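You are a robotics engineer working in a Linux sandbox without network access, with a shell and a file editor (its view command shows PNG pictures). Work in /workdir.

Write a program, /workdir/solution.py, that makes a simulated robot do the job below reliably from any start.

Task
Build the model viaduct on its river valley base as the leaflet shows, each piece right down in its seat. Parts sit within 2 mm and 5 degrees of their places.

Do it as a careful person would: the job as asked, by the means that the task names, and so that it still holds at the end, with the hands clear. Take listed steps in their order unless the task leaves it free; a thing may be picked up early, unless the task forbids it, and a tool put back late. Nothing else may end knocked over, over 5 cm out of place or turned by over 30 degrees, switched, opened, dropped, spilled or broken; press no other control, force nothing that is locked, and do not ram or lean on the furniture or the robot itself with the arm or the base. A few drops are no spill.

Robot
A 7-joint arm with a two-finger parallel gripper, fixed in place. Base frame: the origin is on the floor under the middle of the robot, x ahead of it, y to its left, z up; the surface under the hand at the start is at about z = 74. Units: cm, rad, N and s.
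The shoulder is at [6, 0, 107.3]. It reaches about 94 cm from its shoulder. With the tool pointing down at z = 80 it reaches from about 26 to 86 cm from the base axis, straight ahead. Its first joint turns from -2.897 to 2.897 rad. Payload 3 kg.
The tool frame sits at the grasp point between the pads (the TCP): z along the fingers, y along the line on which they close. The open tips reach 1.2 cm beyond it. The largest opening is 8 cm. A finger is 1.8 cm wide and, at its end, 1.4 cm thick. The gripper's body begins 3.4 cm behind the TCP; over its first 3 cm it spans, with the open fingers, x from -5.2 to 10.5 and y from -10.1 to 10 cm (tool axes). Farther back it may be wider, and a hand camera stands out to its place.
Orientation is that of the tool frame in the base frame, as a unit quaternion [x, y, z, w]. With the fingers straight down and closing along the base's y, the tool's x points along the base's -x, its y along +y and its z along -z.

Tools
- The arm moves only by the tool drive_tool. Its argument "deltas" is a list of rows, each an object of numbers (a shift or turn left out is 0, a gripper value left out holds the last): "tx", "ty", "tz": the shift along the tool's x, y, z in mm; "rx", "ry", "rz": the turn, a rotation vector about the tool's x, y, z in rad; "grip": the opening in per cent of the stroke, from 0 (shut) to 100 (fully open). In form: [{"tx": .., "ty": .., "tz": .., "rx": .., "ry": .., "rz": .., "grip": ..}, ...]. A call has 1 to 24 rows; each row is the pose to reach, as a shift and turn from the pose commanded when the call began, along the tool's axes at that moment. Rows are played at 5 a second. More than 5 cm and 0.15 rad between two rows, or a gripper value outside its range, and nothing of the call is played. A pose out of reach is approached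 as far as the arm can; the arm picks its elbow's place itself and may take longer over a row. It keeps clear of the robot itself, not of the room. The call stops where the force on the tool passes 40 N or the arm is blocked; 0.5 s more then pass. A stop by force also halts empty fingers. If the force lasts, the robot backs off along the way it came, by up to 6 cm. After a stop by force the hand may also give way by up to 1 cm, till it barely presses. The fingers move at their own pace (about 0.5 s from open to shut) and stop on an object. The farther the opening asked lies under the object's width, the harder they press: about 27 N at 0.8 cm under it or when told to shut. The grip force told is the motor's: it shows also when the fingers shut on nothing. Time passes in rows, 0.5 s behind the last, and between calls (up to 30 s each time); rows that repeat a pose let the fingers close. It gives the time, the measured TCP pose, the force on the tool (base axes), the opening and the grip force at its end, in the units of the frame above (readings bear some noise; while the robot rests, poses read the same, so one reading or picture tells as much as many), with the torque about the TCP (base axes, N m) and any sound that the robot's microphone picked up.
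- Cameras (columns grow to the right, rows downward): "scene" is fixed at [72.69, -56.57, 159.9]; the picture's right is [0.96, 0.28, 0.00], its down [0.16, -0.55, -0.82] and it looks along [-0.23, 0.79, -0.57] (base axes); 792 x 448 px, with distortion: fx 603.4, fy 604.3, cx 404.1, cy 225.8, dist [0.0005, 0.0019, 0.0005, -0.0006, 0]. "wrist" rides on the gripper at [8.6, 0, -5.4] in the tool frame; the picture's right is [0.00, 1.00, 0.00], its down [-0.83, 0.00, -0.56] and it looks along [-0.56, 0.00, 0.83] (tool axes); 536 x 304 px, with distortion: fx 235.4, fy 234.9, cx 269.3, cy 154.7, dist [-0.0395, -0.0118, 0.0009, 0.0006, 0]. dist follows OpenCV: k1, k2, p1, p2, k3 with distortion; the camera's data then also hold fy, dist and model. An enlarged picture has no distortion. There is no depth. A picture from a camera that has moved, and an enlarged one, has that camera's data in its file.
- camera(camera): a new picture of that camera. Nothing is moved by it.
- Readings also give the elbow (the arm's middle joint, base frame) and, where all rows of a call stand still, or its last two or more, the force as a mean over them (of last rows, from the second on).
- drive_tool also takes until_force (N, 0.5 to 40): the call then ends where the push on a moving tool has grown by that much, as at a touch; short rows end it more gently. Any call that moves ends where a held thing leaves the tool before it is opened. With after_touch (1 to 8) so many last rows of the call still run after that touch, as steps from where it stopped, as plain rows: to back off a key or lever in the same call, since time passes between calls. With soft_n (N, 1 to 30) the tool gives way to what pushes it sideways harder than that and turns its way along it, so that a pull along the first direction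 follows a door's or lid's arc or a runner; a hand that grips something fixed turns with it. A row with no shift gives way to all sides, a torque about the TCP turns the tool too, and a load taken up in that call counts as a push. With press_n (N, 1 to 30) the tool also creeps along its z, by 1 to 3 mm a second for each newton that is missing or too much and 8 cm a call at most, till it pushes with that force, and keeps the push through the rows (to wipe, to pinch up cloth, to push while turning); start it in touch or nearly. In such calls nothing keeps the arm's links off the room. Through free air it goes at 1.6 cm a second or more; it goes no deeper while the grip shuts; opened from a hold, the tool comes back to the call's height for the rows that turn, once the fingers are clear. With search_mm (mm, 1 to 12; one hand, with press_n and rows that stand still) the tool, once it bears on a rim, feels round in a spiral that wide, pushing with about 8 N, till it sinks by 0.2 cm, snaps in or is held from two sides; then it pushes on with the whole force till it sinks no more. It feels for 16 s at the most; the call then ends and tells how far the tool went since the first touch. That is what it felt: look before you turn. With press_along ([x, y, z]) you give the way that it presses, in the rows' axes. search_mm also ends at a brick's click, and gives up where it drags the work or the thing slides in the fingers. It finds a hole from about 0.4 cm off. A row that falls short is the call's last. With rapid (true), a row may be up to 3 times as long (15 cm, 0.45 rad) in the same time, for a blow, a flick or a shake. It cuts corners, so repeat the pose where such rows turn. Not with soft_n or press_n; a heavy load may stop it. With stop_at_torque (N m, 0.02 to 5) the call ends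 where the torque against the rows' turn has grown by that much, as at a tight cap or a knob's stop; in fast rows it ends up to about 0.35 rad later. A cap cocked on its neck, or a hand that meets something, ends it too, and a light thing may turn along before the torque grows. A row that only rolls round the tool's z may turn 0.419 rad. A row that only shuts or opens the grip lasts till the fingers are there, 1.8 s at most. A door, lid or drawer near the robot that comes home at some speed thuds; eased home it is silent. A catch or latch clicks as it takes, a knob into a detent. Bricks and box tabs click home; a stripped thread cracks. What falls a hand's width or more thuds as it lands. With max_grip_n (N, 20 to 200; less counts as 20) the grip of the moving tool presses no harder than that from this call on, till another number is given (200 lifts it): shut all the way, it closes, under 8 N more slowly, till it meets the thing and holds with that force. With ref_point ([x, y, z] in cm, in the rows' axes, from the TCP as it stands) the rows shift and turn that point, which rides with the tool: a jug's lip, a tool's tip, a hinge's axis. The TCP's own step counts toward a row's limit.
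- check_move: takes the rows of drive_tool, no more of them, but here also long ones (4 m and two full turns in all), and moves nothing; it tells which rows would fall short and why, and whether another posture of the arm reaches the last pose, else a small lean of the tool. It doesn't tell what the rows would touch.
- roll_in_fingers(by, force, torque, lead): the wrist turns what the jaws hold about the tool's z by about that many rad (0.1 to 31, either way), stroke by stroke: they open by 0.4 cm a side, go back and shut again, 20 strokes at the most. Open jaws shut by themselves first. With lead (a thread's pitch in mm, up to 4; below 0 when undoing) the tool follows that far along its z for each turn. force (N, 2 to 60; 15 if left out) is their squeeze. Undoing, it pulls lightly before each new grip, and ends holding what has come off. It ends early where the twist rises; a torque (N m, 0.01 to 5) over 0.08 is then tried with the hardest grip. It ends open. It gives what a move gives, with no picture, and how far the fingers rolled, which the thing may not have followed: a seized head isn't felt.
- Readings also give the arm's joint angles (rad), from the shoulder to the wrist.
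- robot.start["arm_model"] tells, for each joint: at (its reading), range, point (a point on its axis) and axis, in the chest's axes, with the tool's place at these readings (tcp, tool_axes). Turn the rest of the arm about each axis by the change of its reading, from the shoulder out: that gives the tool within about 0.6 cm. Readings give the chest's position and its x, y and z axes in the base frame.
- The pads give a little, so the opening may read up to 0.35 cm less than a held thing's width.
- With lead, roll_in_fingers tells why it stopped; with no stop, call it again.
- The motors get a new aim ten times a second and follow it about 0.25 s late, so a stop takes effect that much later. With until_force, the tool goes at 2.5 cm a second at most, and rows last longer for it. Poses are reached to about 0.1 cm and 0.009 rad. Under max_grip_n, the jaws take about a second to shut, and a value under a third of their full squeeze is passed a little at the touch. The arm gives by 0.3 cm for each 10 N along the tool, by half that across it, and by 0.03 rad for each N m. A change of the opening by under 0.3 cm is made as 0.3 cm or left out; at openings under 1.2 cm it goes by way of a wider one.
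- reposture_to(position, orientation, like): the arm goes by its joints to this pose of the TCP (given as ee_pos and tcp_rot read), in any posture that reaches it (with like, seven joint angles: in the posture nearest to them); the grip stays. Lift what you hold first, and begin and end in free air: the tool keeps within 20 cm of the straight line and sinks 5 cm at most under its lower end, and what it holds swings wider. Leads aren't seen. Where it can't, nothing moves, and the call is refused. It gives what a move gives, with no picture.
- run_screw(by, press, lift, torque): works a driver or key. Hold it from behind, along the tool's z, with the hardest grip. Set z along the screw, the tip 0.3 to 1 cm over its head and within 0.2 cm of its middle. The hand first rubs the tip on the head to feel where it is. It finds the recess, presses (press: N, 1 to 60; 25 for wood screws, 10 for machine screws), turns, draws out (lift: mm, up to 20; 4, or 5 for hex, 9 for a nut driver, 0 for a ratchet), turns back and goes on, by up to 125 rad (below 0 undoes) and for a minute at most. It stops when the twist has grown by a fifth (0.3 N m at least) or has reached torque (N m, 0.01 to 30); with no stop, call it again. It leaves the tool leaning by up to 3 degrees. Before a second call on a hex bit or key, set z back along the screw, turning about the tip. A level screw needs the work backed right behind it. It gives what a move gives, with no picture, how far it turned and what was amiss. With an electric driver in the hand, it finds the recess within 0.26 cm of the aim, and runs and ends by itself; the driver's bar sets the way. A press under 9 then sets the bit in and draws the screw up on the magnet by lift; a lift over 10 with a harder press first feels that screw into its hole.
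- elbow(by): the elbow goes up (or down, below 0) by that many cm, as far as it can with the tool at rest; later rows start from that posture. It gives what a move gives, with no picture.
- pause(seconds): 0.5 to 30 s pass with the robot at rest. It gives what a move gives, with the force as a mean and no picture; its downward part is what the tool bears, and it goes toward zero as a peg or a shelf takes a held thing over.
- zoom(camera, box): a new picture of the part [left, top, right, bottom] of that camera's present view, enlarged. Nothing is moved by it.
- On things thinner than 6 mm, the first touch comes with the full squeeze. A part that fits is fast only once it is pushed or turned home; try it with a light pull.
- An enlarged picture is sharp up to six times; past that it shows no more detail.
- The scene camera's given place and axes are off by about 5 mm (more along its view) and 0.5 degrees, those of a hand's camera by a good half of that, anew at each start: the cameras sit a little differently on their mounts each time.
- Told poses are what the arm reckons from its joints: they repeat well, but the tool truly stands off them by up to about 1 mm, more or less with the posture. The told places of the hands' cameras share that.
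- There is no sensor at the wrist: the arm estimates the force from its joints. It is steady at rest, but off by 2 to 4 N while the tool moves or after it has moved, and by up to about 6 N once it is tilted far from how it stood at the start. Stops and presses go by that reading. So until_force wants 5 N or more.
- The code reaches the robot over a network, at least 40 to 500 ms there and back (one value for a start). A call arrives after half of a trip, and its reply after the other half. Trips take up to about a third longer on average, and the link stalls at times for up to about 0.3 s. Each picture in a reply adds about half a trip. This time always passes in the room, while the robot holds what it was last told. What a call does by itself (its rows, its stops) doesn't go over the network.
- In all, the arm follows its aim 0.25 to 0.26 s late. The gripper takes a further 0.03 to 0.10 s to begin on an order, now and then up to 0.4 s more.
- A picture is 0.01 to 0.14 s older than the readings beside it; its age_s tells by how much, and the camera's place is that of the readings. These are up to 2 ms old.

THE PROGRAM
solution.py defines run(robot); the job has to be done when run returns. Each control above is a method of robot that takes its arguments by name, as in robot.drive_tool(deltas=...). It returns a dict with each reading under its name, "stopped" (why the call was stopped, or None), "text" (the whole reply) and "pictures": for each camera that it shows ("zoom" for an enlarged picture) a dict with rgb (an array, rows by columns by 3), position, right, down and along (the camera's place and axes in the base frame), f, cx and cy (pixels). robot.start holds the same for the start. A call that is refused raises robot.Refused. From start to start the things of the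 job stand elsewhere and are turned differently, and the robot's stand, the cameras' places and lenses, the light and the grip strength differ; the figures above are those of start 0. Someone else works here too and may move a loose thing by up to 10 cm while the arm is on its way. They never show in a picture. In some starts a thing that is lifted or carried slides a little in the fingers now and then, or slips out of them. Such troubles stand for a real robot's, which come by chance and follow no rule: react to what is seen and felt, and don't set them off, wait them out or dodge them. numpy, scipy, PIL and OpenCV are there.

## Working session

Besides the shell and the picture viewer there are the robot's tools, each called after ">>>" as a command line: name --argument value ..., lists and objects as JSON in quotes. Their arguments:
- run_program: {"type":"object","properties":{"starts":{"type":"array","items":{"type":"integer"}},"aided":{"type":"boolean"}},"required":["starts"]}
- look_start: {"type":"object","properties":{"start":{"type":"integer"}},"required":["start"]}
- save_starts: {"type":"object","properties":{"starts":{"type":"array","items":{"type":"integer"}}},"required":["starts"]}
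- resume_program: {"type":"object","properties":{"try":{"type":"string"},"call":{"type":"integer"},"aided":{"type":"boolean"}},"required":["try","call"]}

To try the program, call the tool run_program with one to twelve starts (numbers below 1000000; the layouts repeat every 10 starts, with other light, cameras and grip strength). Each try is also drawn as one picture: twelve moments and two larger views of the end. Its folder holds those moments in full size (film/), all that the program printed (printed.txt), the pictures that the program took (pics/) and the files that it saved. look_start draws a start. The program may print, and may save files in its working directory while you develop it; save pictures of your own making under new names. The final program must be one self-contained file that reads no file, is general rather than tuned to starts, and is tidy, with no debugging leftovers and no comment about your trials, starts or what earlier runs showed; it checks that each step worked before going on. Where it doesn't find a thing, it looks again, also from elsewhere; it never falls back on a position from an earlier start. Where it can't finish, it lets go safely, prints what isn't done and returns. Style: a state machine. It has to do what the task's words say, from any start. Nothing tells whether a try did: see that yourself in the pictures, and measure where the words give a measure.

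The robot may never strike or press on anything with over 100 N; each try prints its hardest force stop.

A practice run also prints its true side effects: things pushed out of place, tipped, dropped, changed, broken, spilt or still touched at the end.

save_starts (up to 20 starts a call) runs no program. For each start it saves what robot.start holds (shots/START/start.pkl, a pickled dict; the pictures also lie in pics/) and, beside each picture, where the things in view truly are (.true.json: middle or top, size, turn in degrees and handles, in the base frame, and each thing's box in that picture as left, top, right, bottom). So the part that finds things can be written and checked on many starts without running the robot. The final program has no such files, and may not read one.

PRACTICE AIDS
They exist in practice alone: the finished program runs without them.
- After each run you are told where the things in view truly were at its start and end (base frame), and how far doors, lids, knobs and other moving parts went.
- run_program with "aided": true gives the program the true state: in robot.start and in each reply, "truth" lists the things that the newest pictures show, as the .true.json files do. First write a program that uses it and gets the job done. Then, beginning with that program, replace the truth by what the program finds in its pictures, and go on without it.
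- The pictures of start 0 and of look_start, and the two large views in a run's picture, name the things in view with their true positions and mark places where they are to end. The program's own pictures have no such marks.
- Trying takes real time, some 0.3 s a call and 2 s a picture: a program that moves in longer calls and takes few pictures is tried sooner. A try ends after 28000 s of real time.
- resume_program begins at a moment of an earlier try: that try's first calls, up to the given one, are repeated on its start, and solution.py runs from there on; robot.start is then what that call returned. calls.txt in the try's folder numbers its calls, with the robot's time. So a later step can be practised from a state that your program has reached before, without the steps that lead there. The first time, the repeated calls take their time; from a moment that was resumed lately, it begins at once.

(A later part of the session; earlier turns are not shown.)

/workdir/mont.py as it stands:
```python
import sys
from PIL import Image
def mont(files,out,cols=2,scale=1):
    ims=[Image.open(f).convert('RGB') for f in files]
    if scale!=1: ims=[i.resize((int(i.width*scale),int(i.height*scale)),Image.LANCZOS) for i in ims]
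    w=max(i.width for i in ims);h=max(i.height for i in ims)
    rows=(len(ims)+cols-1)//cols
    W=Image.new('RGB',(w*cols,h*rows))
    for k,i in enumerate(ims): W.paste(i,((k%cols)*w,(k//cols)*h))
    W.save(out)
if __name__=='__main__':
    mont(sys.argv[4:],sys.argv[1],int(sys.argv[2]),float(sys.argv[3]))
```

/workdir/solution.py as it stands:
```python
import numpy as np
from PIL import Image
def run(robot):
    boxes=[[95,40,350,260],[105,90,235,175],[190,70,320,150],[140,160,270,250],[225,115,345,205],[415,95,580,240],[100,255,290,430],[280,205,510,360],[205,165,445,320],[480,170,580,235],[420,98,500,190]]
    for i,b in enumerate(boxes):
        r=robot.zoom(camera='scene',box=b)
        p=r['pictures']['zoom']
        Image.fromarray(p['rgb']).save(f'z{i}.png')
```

View /tmp/a.png

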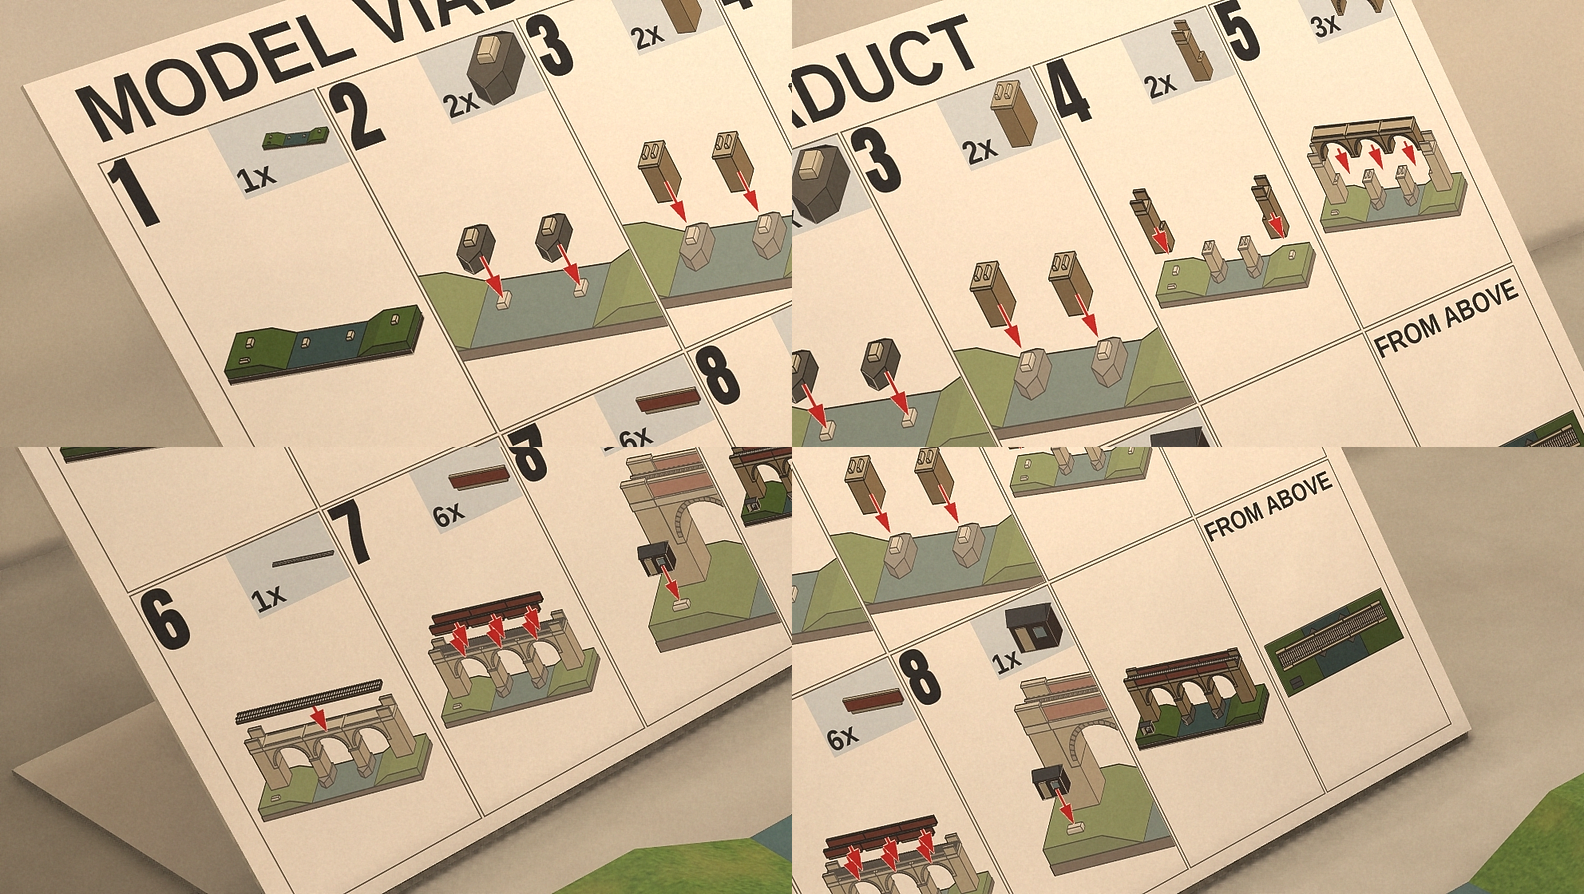

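View /tmp/b.png

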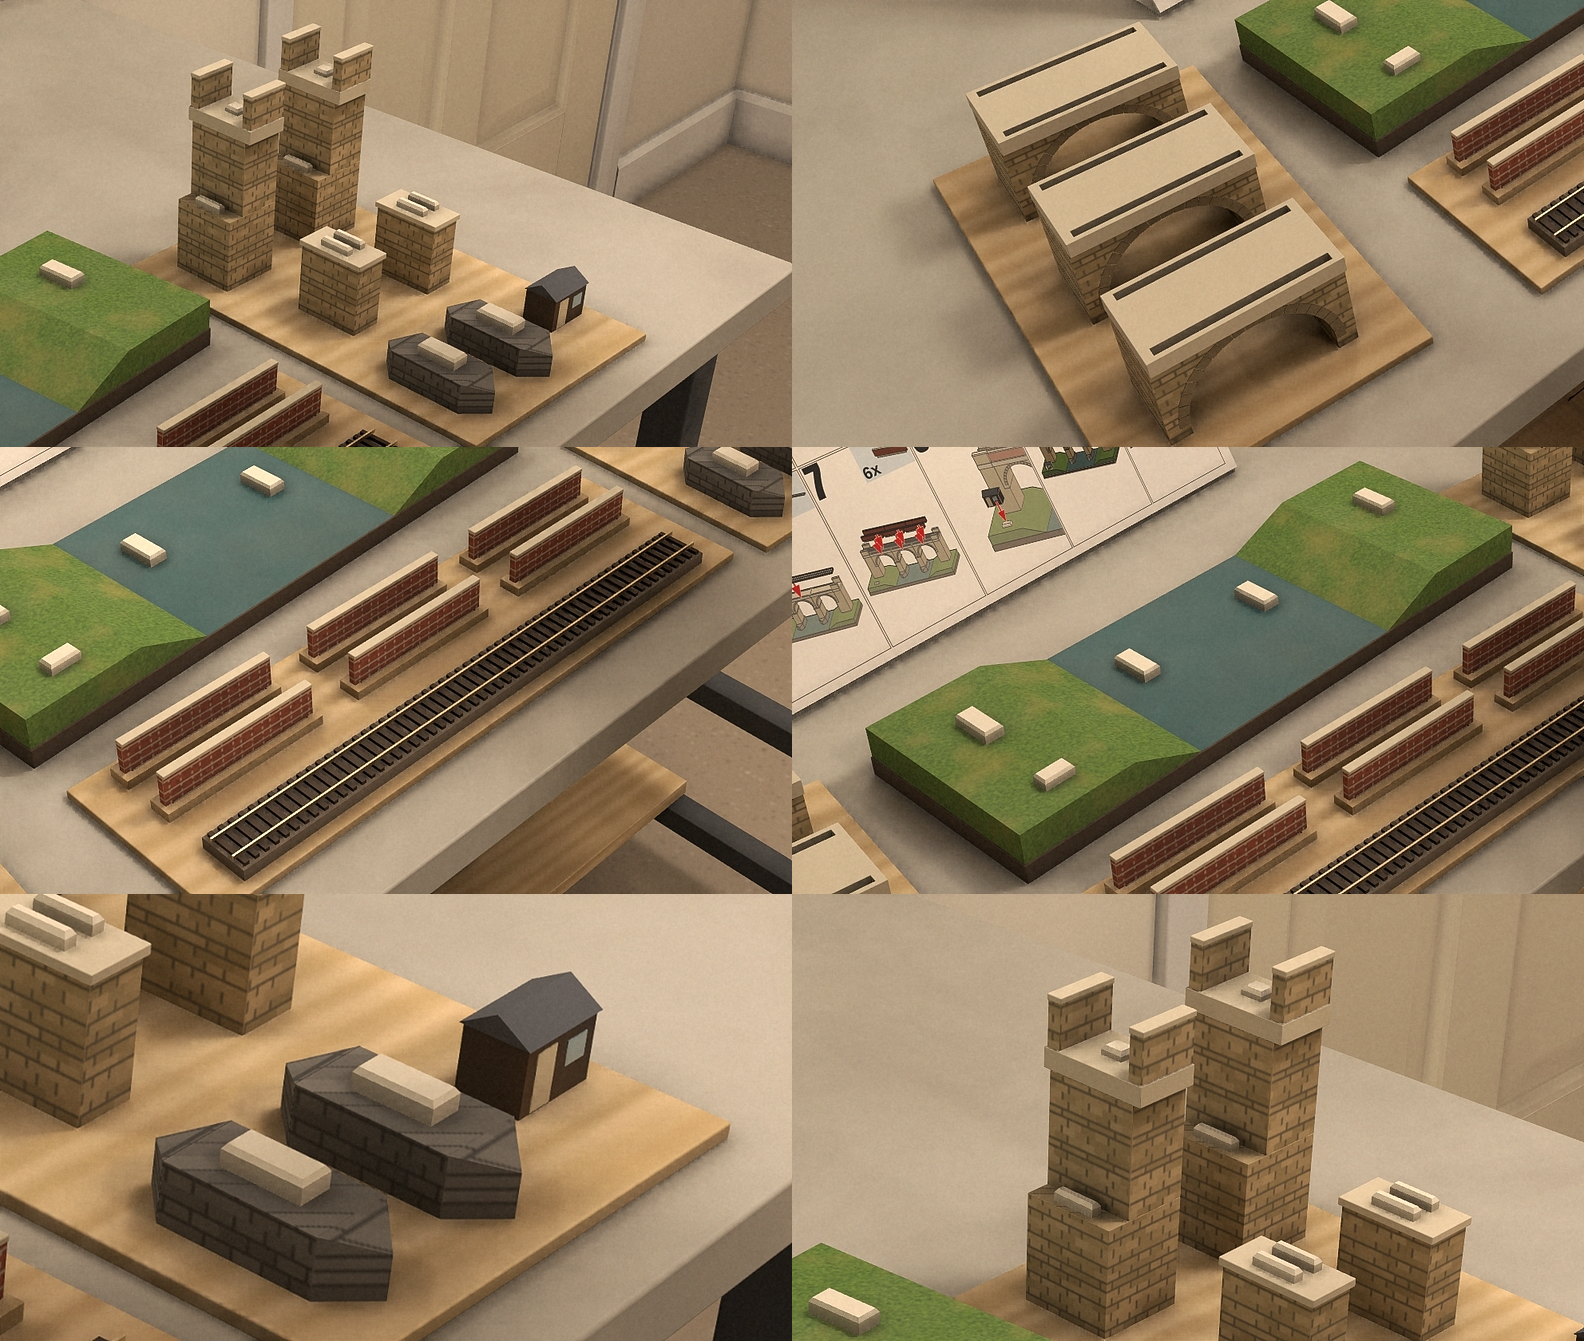

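```bash
cd /workdir; python3 -c "
import json,pickle
for i in range(10):
    s=pickle.load(open(f'shots/{i}/start.pkl','rb'))
    t=json.load(open(f'shots/{i}/pics/000_scene.true.json'))['things']
    print(i,s['ee_pos'],s['tcp_rot'],s['chest position'],s['joint angles'],s['pictures']['scene']['position'],s['pictures']['scene']['f'],s['pictures']['wrist']['f'],s['pictures']['wrist']['rgb'].shape, s['pictures']['wrist']['position'])
    print('   ',[(x['name'].split()[-1][:4],*x['centre'][:2],x['yaw']) for x in t][:11], t[0]['foot_top_z'])
    if i in (0,1,5):print([x['size'] for x in t][:12])
"; cat runs/003_start6/calls.txt
```

```text
0 [21.88, 44.33, 108.18] [0.0, 1.0, 0.0, 0.0] [-0.01, 0.02, 107.31] [1.216, -0.237, 0.01, 2.306, 0.002, 1.073, 1.223] [ 72.69 -56.57 159.9 ] 603.4 235.4 (304, 536, 3) [ 13.28  44.33 113.59]
    [('base', 45.3, 58.7, -52.0), ('foot', 53.0, 22.7, -39.0), ('pier', 61.0, 29.5, -39.0), ('abut', 66.6, 37.8, -39.0), ('foot', 57.8, 18.8, -39.0), ('pier', 67.2, 24.5, -39.0), ('abut', 73.8, 32.0, -39.0), ('arch', 4.5, 73.5, -59.0), ('arch', 13.5, 78.8, -59.0), ('arch', 22.4, 84.1, -59.0), ('trac', 29.0, 43.1, -45.0)] [74.0, 78.4]
[[44.0, 15.0, 4.4], [3.2, 8.6, 3.0], [2.8, 5.3, 6.1], [4.7, 5.8, 14.6], [3.2, 8.6, 3.0], [2.8, 5.3, 6.1], [4.7, 5.8, 14.6], [10.7, 5.8, 6.6], [10.7, 5.8, 6.6], [10.7, 5.8, 6.6], [39.0, 3.4, 1.3], [10.7, 0.6, 2.8]]
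1 [38.75, 34.37, 99.99] [0.001, 1.0, 0.0, 0.0] [-0.0, -0.01, 107.31] [0.808, -0.124, 0.002, 2.41, 0.0, 0.855, 0.81] [-21.79  90.37 157.05] 476.6 235.4 (304, 536, 3) [ 30.12  34.42 105.39]
    [('base', 44.2, 58.6, -50.0), ('foot', 51.0, 24.0, -44.0), ('pier', 59.6, 30.0, -44.0), ('abut', 66.0, 37.8, -44.0), ('foot', 55.5, 19.7, -44.0), ('pier', 65.4, 24.5, -44.0), ('abut', 72.6, 31.4, -44.0), ('arch', 5.2, 72.2, -54.0), ('arch', 13.6, 78.4, -54.0), ('arch', 22.0, 84.6, -54.0), ('trac', 29.5, 41.9, -45.0)] [74.0, 78.4]
[[44.0, 15.0, 4.4], [3.2, 8.6, 3.0], [2.8, 5.3, 6.1], [4.7, 5.8, 14.6], [3.2, 8.6, 3.0], [2.8, 5.3, 6.1], [4.7, 5.8, 14.6], [10.7, 5.8, 6.6], [10.7, 5.8, 6.6], [10.7, 5.8, 6.6], [39.0, 3.4, 1.3], [10.7, 0.6, 2.8]]
2 [1.2, 42.87, 99.09] [-0.002, 1.0, 0.0, 0.001] [0.0, 0.01, 107.31] [0.918, -0.323, 0.766, 2.55, 0.295, 0.85, 1.456] [-33.56  73.09 196.5 ] 603.4 235.4 (304, 536, 3) [ -7.4   42.85 104.48]
    [('base', 44.6, 60.1, -41.0), ('foot', 50.1, 22.7, -42.0), ('pier', 58.5, 28.9, -42.0), ('abut', 64.6, 36.9, -42.0), ('foot', 54.7, 18.5, -42.0), ('pier', 64.4, 23.5, -42.0), ('abut', 71.4, 30.7, -42.0), ('arch', 6.4, 68.5, -40.0), ('arch', 13.1, 76.4, -40.0), ('arch', 19.9, 84.4, -40.0), ('trac', 29.4, 42.0, -39.0)] [74.0, 78.4]
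3 [18.88, 36.18, 105.36] [0.001, 1.0, 0.0, -0.003] [0.01, -0.02, 107.28] [1.201, -0.485, 0.024, 2.606, 0.019, 1.023, 1.215] [-25.88  92.22 144.89] 447.2 235.4 (304, 536, 3) [ 10.26  36.17 110.82]
    [('base', 44.4, 58.6, -47.0), ('foot', 52.0, 26.1, -48.0), ('pier', 61.0, 31.5, -48.0), ('abut', 67.9, 38.7, -48.0), ('foot', 56.1, 21.5, -48.0), ('pier', 66.3, 25.5, -48.0), ('abut', 74.1, 31.9, -48.0), ('arch', 4.7, 70.9, -48.0), ('arch', 12.4, 77.9, -48.0), ('arch', 20.1, 84.9, -48.0), ('trac', 29.3, 43.7, -46.0)] [74.0, 78.4]
4 [28.76, 42.95, 99.39] [0.0, 1.0, 0.0, 0.0] [-0.01, -0.01, 107.3] [1.082, -0.082, 0.002, 2.381, 0.0, 0.843, 1.084] [ 82.93 -17.76 138.5 ] 426.7 235.4 (304, 536, 3) [ 20.13  42.92 104.82]
    [('base', 45.0, 59.3, -50.0), ('foot', 52.2, 21.7, -36.0), ('pier', 59.9, 28.9, -36.0), ('abut', 65.2, 37.4, -36.0), ('foot', 57.3, 18.1, -36.0), ('pier', 66.4, 24.2, -36.0), ('abut', 72.6, 32.0, -36.0), ('arch', 0.8, 75.9, -63.0), ('arch', 10.1, 80.6, -63.0), ('arch', 19.3, 85.4, -63.0), ('trac', 28.1, 43.9, -49.0)] [74.0, 78.4]
5 [-1.88, 49.12, 103.11] [-0.001, 1.0, 0.0, 0.0] [0.0, 0.01, 107.3] [0.661, -0.206, 1.04, 2.293, 0.215, 0.963, 1.567] [103.99  -0.38 148.11] 494.3 235.4 (304, 536, 3) [-10.51  49.1  108.51]
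    [('base', 45.1, 57.9, -40.0), ('foot', 51.9, 25.2, -46.0), ('pier', 60.7, 31.0, -46.0), ('abut', 67.3, 38.5, -46.0), ('foot', 56.2, 20.8, -46.0), ('pier', 66.2, 25.3, -46.0), ('abut', 73.7, 32.0, -46.0), ('arch', 7.0, 73.6, -54.0), ('arch', 15.3, 79.7, -54.0), ('arch', 23.7, 85.9, -54.0), ('trac', 28.0, 43.3, -46.0)] [74.0, 78.4]
[[44.0, 15.0, 4.4], [3.2, 8.6, 3.0], [2.8, 5.3, 6.1], [4.7, 5.8, 14.6], [3.2, 8.6, 3.0], [2.8, 5.3, 6.1], [4.7, 5.8, 14.6], [10.7, 5.8, 6.6], [10.7, 5.8, 6.6], [10.7, 5.8, 6.6], [39.0, 3.4, 1.3], [10.7, 0.6, 2.8]]
6 [53.96, 7.01, 103.88] [0.0, 1.0, 0.0, 0.0] [0.01, -0.02, 107.32] [0.141, -0.15, 0.002, 2.328, 0.0, 0.963, 0.145] [-46.05  46.95 137.93] 577.2 235.4 (304, 536, 3) [ 45.31   6.98 109.3 ]
    [('base', 44.6, 59.4, -41.0), ('foot', 49.9, 24.9, -47.0), ('pier', 58.8, 30.4, -47.0), ('abut', 65.6, 37.8, -47.0), ('foot', 54.1, 20.3, -47.0), ('pier', 64.3, 24.5, -47.0), ('abut', 71.9, 31.1, -47.0), ('arch', 6.7, 72.3, -50.0), ('arch', 14.6, 79.0, -50.0), ('arch', 22.6, 85.8, -50.0), ('trac', 29.0, 43.1, -45.0)] [74.0, 78.4]
7 [37.36, 41.69, 105.03] [0.0, 1.0, 0.0, 0.0] [0.01, 0.0, 107.3] [0.925, -0.054, 0.002, 2.19, 0.0, 1.005, 0.925] [ 88.94  -4.2  158.32] 446.7 235.4 (304, 536, 3) [ 28.75  41.66 110.43]
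    [('base', 45.9, 58.3, -40.0), ('foot', 52.1, 25.2, -45.0), ('pier', 60.8, 31.1, -45.0), ('abut', 67.3, 38.7, -45.0), ('foot', 56.5, 20.9, -45.0), ('pier', 66.5, 25.5, -45.0), ('abut', 73.8, 32.2, -45.0), ('arch', 7.5, 69.0, -47.0), ('arch', 15.1, 76.1, -47.0), ('arch', 22.7, 83.2, -47.0), ('trac', 29.9, 41.8, -44.0)] [74.0, 78.4]
8 [37.38, 30.62, 105.07] [-0.002, 1.0, 0.0, 0.001] [-0.01, -0.0, 107.29] [0.77, -0.304, 0.003, 2.456, 0.0, 0.991, 0.771] [-43.75  89.29 184.66] 603.4 235.4 (304, 536, 3) [ 28.78  30.61 110.47]
    [('base', 44.8, 58.1, -43.0), ('foot', 51.8, 24.3, -44.0), ('pier', 60.3, 30.4, -44.0), ('abut', 66.7, 38.1, -44.0), ('foot', 56.3, 20.0, -44.0), ('pier', 66.1, 24.8, -44.0), ('abut', 73.3, 31.8, -44.0), ('arch', 4.8, 70.7, -50.0), ('arch', 12.8, 77.4, -50.0), ('arch', 20.8, 84.1, -50.0), ('trac', 28.9, 44.8, -45.0)] [74.0, 78.4]
9 [40.39, 6.52, 103.75] [0.0, 1.0, 0.0, 0.0] [-0.01, -0.01, 107.3] [0.161, -0.585, 0.026, 2.726, 0.017, 1.002, 0.173] [-20.64  76.27 157.43] 424.2 235.4 (304, 536, 3) [ 31.75   6.51 109.13]
    [('base', 42.9, 57.8, -44.0), ('foot', 52.4, 25.2, -43.0), ('pier', 60.8, 31.4, -43.0), ('abut', 67.0, 39.3, -43.0), ('foot', 56.9, 21.0, -43.0), ('pier', 66.7, 26.0, -43.0), ('abut', 73.8, 33.1, -43.0), ('arch', 6.6, 71.8, -53.0), ('arch', 14.9, 78.1, -53.0), ('arch', 23.1, 84.4, -53.0), ('trac', 29.0, 43.1, -45.0)] [74.0, 78.4]
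1 0.1 s zoom
2 0.5 s zoom
3 1.0 s zoom
4 1.4 s zoom
5 1.8 s zoom
6 2.3 s zoom
7 2.7 s zoom
8 3.1 s zoom
9 3.5 s zoom
10 3.9 s zoom
11 4.4 s zoom
```

View /workdir/runs/003_start6/film.png

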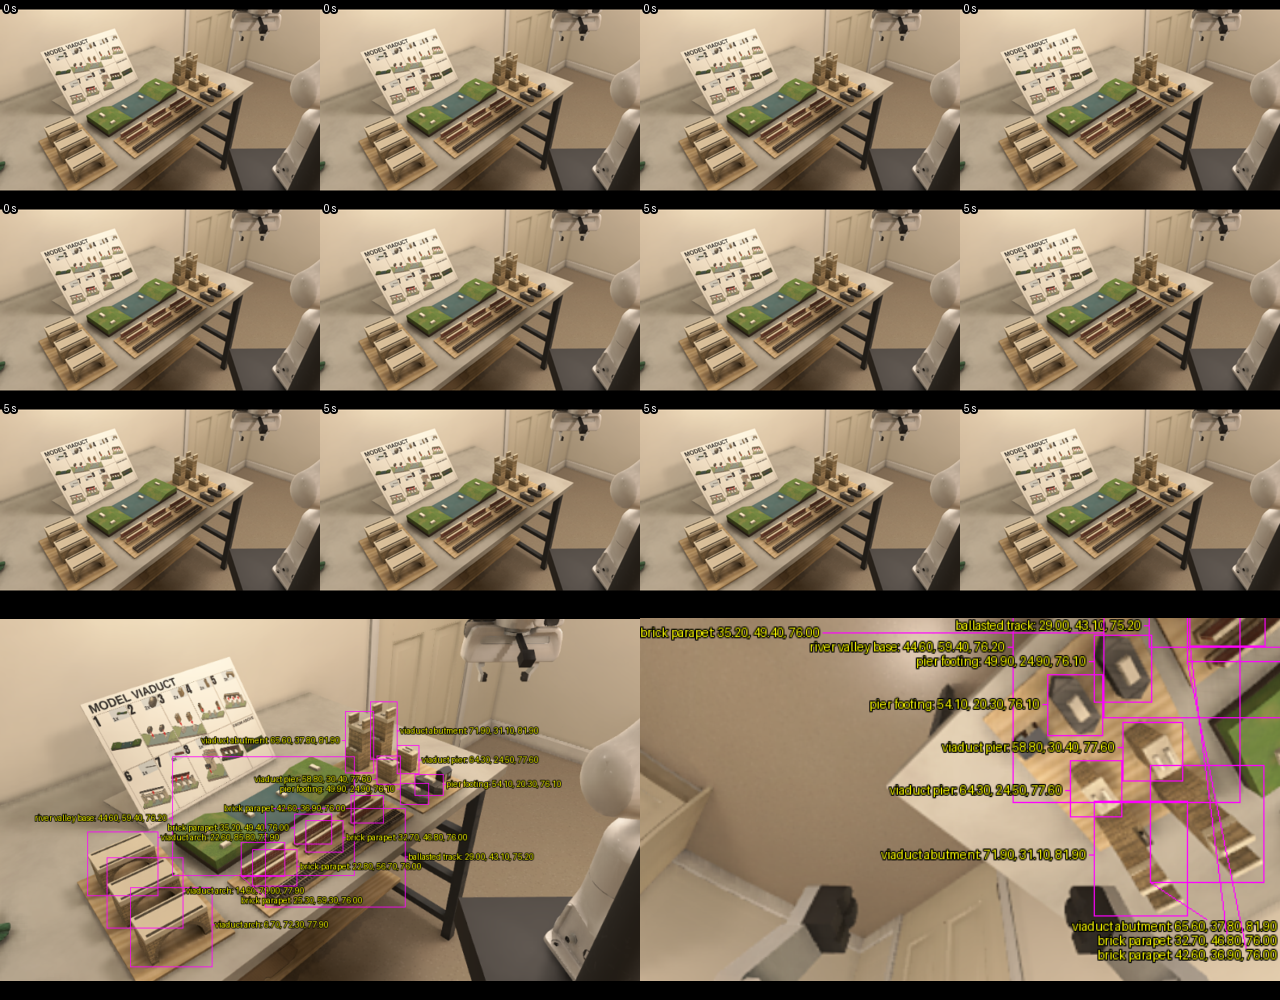

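```bash
mkdir -p /workdir/dev; cd /workdir; cat > dev/mv.py <<'E'
import numpy as np, time, pickle, os
from scipy.spatial.transform import Rotation as Rot
def toolR(yaw_deg, tilt_deg=0):
    """tool x points along yaw; tilt>0 leans the fingers away from the camera side"""
    a=np.radians(yaw_deg)
    x=np.array([np.cos(a),np.sin(a),0]); z=np.array([0,0,-1.]); y=np.cross(z,x)
    return np.c_[x,y,z]@Rot.from_rotvec([0,-np.radians(tilt_deg),0]).as_matrix()
class Arm:
    def __init__(s,robot):
        s.r=robot; s.last=robot.start
        s.p=np.array(s.last['ee_pos']); s.R=Rot.from_quat(s.last['tcp_rot']).as_matrix()
    def sync(s):
        s.p=np.array(s.last['ee_pos']); s.R=Rot.from_quat(s.last['tcp_rot']).as_matrix()
    def go(s,p,R=None,grip=None,step=4.,**kw):
        p=np.array(p,float); R=s.R if R is None else R
        while True:
            d=s.R.T@(p-s.p); w=Rot.from_matrix(s.R.T@R).as_rotvec()
            n=max(1,int(np.ceil(max(np.linalg.norm(d)/step,np.linalg.norm(w)/0.13))))
            m=min(n,23); rows=[]
            for i in list(range(1,m+1))+[m]:
                f=i/n; row=dict(zip(('tx','ty','tz','rx','ry','rz'),map(float,[*(d*f*10),*(w*f)])))
                if grip is not None: row['grip']=grip
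                rows.append(row)
            s.last=s.r.drive_tool(deltas=rows,**kw)
            s.p=s.p+s.R@d*m/n; s.R=s.R@Rot.from_rotvec(w*m/n).as_matrix()
            if s.last['stopped']: s.sync(); break
            if m==n: break
        return s.last
E
cat dev/mv.py > solution.py; cat >> solution.py <<'E'
def run(robot):
    print(os.getcwd(), os.path.exists('/workdir/dev/mv.py'), os.cpu_count())
    a=Arm(robot)
    log=[]
    def view(c,yaw,tilt,dist,zooms=(2,)):
        R=toolR(yaw,tilt); al=R@np.array([-.5623,0,.827])
        p=np.array(c)-al*dist-R@np.array([8.6,0,-5.4])
        t=time.time()
        a.go([a.p[0],a.p[1],max(a.p[2],97)])
        a.go([p[0],p[1],max(p[2],97)],R)
        r=a.go(p,R)
        print('move',round(time.time()-t,1),np.round(p,2),r['ee_pos'],np.round(Rot.from_matrix(R.T@Rot.from_quat(r['tcp_rot']).as_matrix()).as_rotvec(),4),r['stopped'],list(r.get('pictures',{})),r['joint angles'])
        if not log: print(r['text'],r.keys())
        t=time.time()
        r=robot.camera(camera='wrist'); log.append(r)
        print('cam',round(time.time()-t,1))
        for z in zooms:
            t=time.time()
            r=robot.zoom(camera='wrist',box=[268-268/z,152-152/z,268+268/z,152+152/z]); log.append(r)
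            print('zoom',round(time.time()-t,1),r['text'],r['pictures']['zoom']['rgb'].shape)
    view([44.6,59.4,77],229,0,36,(1,2))
    view([44.6,59.4,77],180,0,32,(1,))
    view([44.6,59.4,77],270,0,32,(1,))
    view([54,22,76],223,0,24)
    view([54,22,76],133,0,26)
    view([61.5,27.5,79],223,0,24)
    view([68.5,34.5,84],223,0,28)
    view([68.5,34.5,84],160,0,28)
    view([34,48,76],225,0,24)
    view([24,56,76],280,0,22)
    view([14.6,79,78],220,0,30)
    view([10,75,78],290,0,28)
    pickle.dump(log,open('log.pkl','wb'))
E
```

```text
(no output)
```

>>> run_program --starts '[6]' --aided true

```text
start 6: the program ran to its end; ended at 67 s after 61 calls; force stops 0; side effects: none; picture: runs/004_start6/film.png
truly, at the start (base frame, cm): river valley base middle [44.6, 59.4, 76.2], turned -41.0 degrees; pier footing middle [49.9, 24.9, 76.1], turned -47.0 degrees; viaduct pier middle [58.8, 30.4, 77.6], turned -47.0 degrees; viaduct abutment middle [65.6, 37.8, 81.9], turned -47.0 degrees; pier footing middle [54.1, 20.3, 76.1], turned -47.0 degrees; viaduct pier middle [64.3, 24.5, 77.6], turned -47.0 degrees; viaduct abutment middle [71.9, 31.1, 81.9], turned -47.0 degrees; viaduct arch middle [6.7, 72.3, 77.9], turned -50.0 degrees; viaduct arch middle [14.6, 79.0, 77.9], turned -50.0 degrees; viaduct arch middle [22.6, 85.8, 77.9], turned -50.0 degrees; ballasted track middle [29.0, 43.1, 75.2], turned -45.0 degrees; brick parapet middle [22.8, 56.7, 76.0], turned -45.0 degrees; brick parapet middle [32.7, 46.8, 76.0], turned -45.0 degrees; brick parapet middle [42.6, 36.9, 76.0], turned -45.0 degrees; brick parapet middle [25.3, 59.3, 76.0], turned -45.0 degrees; brick parapet middle [35.2, 49.4, 76.0], turned -45.0 degrees
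truly, at the end (base frame, cm): river valley base middle [44.6, 59.4, 76.2], turned -41.0 degrees; pier footing middle [49.9, 24.9, 76.1], turned -47.0 degrees; viaduct pier middle [58.8, 30.4, 77.6], turned -47.0 degrees; viaduct abutment middle [65.6, 37.8, 81.9], turned -47.0 degrees; pier footing middle [54.1, 20.3, 76.1], turned -47.0 degrees; viaduct pier middle [64.3, 24.5, 77.6], turned -47.0 degrees; viaduct abutment middle [71.9, 31.1, 81.9], turned -47.0 degrees; viaduct arch middle [6.7, 72.3, 77.9], turned -50.0 degrees; viaduct arch middle [14.6, 79.0, 77.9], turned -50.0 degrees; viaduct arch middle [22.6, 85.8, 77.9], turned -50.0 degrees; ballasted track middle [29.0, 43.1, 75.2], turned -45.0 degrees; brick parapet middle [22.8, 56.7, 76.0], turned -45.0 degrees; brick parapet middle [32.7, 46.8, 76.0], turned -45.0 degrees; brick parapet middle [42.6, 36.9, 76.0], turned -45.0 degrees; brick parapet middle [25.3, 59.3, 76.0], turned -45.0 degrees; brick parapet middle [35.2, 49.4, 76.0], turned -45.0 degrees
', 'pictures'])
cam 1.6
zoom 0.8 0.81 times; it has an f, cx and cy of its own (306, 536, 3)
zoom 0.8 1.96 times; it has an f, cx and cy of its own (306, 536, 3)
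move 3.0 [35.21 59.4  98.06] [35.19, 59.38, 98.06] [ 0.002 -0.004 -0.   ] None [] [0.819, 0.45, 0.34, 1.712, -0.176, 1.011, 1.222]
cam 1.8
zoom 0.7 0.81 times; it has an f, cx and cy of its own (306, 536, 3)
move 4.4 [44.6  50.01 98.06] [44.62, 49.98, 98.11] [-0.0028  0.      0.0028] None [] [0.429, 0.389, 0.534, 1.845, -0.234, 0.972, -0.504]
cam 1.6
zoom 0.9 0.81 times; it has an f, cx and cy of its own (306, 536, 3)
move 3.2 [50.42 18.66 90.45] [50.43, 18.62, 90.43] [ 0.0004  0.0045 -0.0012] None [] [0.099, 0.087, 0.295, 2.454, -0.047, 0.607, -0.321]
cam 1.5
zoom 0.6 1.96 times; it has an f, cx and cy of its own (306, 536, 3)
move 5.0 [49.89 26.4  92.1 ] [49.89, 26.4, 92.11] [-0.0021  0.0053  0.0005] None [] [0.169, 0.129, 0.37, 2.346, -0.066, 0.675, 1.408]
cam 1.1
zoom 0.7 1.96 times; it has an f, cx and cy of its own (306, 536, 3)
move 4.9 [57.92 24.16 93.45] [57.94, 24.15, 93.48] [ 0.0019  0.0007 -0.0012] None [] [0.058, 0.269, 0.386, 2.119, -0.145, 0.78, -0.216]
cam 0.7
zoom 0.6 1.96 times; it has an f, cx and cy of its own (306, 536, 3)
move 2.5 [ 63.27  29.63 101.76] [63.23, 29.64, 101.75] [ 0.0019  0.0007 -0.0012] None [] [0.124, 0.361, 0.4, 1.752, -0.161, 1.059, -0.173]
cam 1.5
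zoom 0.6 1.96 times; it has an f, cx and cy of its own (306, 536, 3)
move 3.5 [ 61.79  36.94 101.76] [61.77, 36.93, 101.79] [ 0.0039 -0.0007  0.0006] None [] [0.36, 0.428, 0.265, 1.634, -0.124, 1.1, 1.009]
cam 1.4
zoom 0.6 1.96 times; it has an f, cx and cy of its own (306, 536, 3)
move 3.6 [30.54 44.54 90.45] [30.53, 44.54, 90.51] [-0.0018 -0.0008 -0.0005] None [] [0.513, 0.171, 0.546, 2.365, -0.148, 0.635, 0.386]
cam 1.4
zoom 0.6 1.96 times; it has an f, cx and cy of its own (306, 536, 3)
move 3.8 [24.65 52.29 88.79] [24.61, 52.3, 88.78] [ 0.0028  0.0002 -0.0024] None [] [0.583, 0.367, 0.644, 2.192, -0.353, 0.681, -0.274]
cam 1.6
zoom 0.7 1.96 times; it has an f, cx and cy of its own (306, 536, 3)
move 3.7 [ 8.27 73.68 97.41] [8.25, 73.69, 97.46] [-0.0038 -0.0014  0.0021] None [] [1.194, 0.752, 0.501, 1.293, -0.36, 1.183, 1.018]
cam 1.5
zoom 0.6 1.96 times; it has an f, cx and cy of its own (306, 536, 3)
move 3.2 [12.44 68.29 95.76] [12.47, 68.31, 95.81] [0.0028 0.0005 0.0009] None [] [0.906, 0.653, 0.709, 1.597, -0.469, 1.066, -0.175]
cam 1.4
zoom 0.6 1.96 times; it has an f, cx and cy of its own (306, 536, 3)
```

```bash
cd /workdir/runs/004_start6; head -c 1500 printed.txt; ls pics | wc -l; python3 -c "
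import pickle
from PIL import Image
L=pickle.load(open('log.pkl','rb'))
print(L[0].keys(), L[0]['text'], L[1].keys())
print([t['name'] for t in L[-1].get('truth',[])])
print(L[6]['truth'][:2])
names=set()
for i,r in enumerate(L):
    for k,p in r['pictures'].items(): Image.fromarray(p['rgb']).save(f'/tmp/v{i:02d}.png')
    for t in r.get('truth',[]): names.add((t['name'],tuple(t['centre']),tuple(t['size'])))
print(sorted(n for n in names if 'parapet' in n[0] or 'hut' in n[0]))
print({k:v for k,v in L[1]['pictures']['zoom'].items() if k!='rgb'},{k:v for k,v in L[2]['pictures']['zoom'].items() if k!='rgb'})
"; python3 /workdir/mont.py /tmp/a.png 3 1 /tmp/v0[0-9].png /tmp/v1[0-1].png;  python3 /workdir/mont.py /tmp/b.png 3 1 /tmp/v1[2-9].png /tmp/v2*.png
```

```text
/workdir/runs/004_start6 True 2
move 3.6 [ 36.96  50.61 101.37] [36.98, 50.6, 101.38] [-0.0026  0.001   0.0039] None [] [0.592, 0.211, 0.452, 1.972, -0.108, 0.981, 0.244]
clock: 5.4
ee_pos: [36.98, 50.6, 101.38]
tcp_rot: [-0.413, 0.911, 0.001, -0.001]
contact_force: [1.0, 0.2, -0.2]
mean force: [1.08, 0.19, -0.25]
wrist_torque: [-0.08, 0.09, 0.0]
finger_gap: 8.0
gripper_force: 0.1
joint angles: [0.592, 0.211, 0.452, 1.972, -0.108, 0.981, 0.244]
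elbow: [15.49, 10.7, 136.59]
joints allow a turn about the tool's z of: [1.92, -4.363]
chest position: [0.01, -0.02, 107.32]
chest axes: [[1.0, 0.0, 0.0], [0.0, 1.0, 0.0], [0.0, 0.0, 1.0]] dict_keys(['stopped', 'text', 'clock', 'ee_pos', 'tcp_rot', 'contact_force', 'mean force', 'wrist_torque', 'finger_gap', 'gripper_force', 'joint angles', 'elbow', "joints allow a turn about the tool's z of", 'chest position', 'chest axes', 'truth', 'pictures'])
cam 1.6
zoom 0.8 0.81 times; it has an f, cx and cy of its own (306, 536, 3)
zoom 0.8 1.96 times; it has an f, cx and cy of its own (306, 536, 3)
move 3.0 [35.21 59.4  98.06] [35.19, 59.38, 98.06] [ 0.002 -0.004 -0.   ] None [] [0.819, 0.45, 0.34, 1.712, -0.176, 1.011, 1.222]
cam 1.8
zoom 0.7 0.81 times; it has an f, cx and cy of its own (306, 536, 3)
move 4.4 [44.6  50.01 98.06] [44.62, 49.98, 98.11] [-0.0028  0.      0.0028] None [] [0.429, 0.389, 0.534, 1.845, -0.234, 0.972, -0.504]
cam 1.6
zoom 0.9 0.81 times; it has an f, cx and cy of its own (306, 536, 3)
move 3.2 [50.42 18.66 90.45] [5054
dict_keys(['stopped', 'text', 'taken', 'truth', 'pictures']) taken dict_keys(['stopped', 'text', '0.81 times; it has an f, cx and cy of its own', 'truth', 'pictures'])
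['river valley base', 'pier footing', 'viaduct pier', 'viaduct abutment', 'pier footing', 'viaduct pier', 'viaduct abutment', 'viaduct arch', 'viaduct arch', 'viaduct arch', 'ballasted track', 'brick parapet', 'brick parapet', 'brick parapet', 'brick parapet', 'brick parapet']
[{'name': 'river valley base', 'centre': [44.6, 59.4, 76.2], 'size': [44.0, 15.0, 4.4], 'yaw': -41.0, 'tilt': 0, 'foot_top_z': [74.0, 78.4]}, {'name': 'pier footing', 'centre': [49.9, 24.9, 76.1], 'size': [3.2, 8.6, 3.0], 'yaw': -47.0, 'tilt': 0, 'foot_top_z': [74.6, 77.6]}]
[('brick parapet', (22.8, 56.7, 76.0), (10.7, 0.6, 2.8)), ('brick parapet', (25.3, 59.3, 76.0), (10.7, 0.6, 2.8)), ('brick parapet', (32.7, 46.8, 76.0), (10.7, 0.6, 2.8)), ('brick parapet', (35.2, 49.4, 76.0), (10.7, 0.6, 2.8)), ('brick parapet', (42.6, 36.9, 76.0), (10.7, 0.6, 2.8))]
{'position': array([ 31.28,  44.09, 106.78]), 'right': array([-0.7519,  0.6593,  0.0037]), 'down': array([0.5472, 0.621 , 0.5612]), 'along': array([ 0.3677,  0.4239, -0.8277]), 'f': 191.6, 'cx': 273.6, 'cy': 158.5, 'age_s': 0.039} {'position': array([ 31.28,  44.09, 106.78]), 'right': array([-0.7519,  0.6593,  0.0037]), 'down': array([0.5473, 0.6209, 0.5612]), 'along': array([ 0.3677,  0.4239, -0.8277]), 'f': 460.9, 'cx': 271.0, 'cy': 158.9, 'age_s': 0.013}
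```

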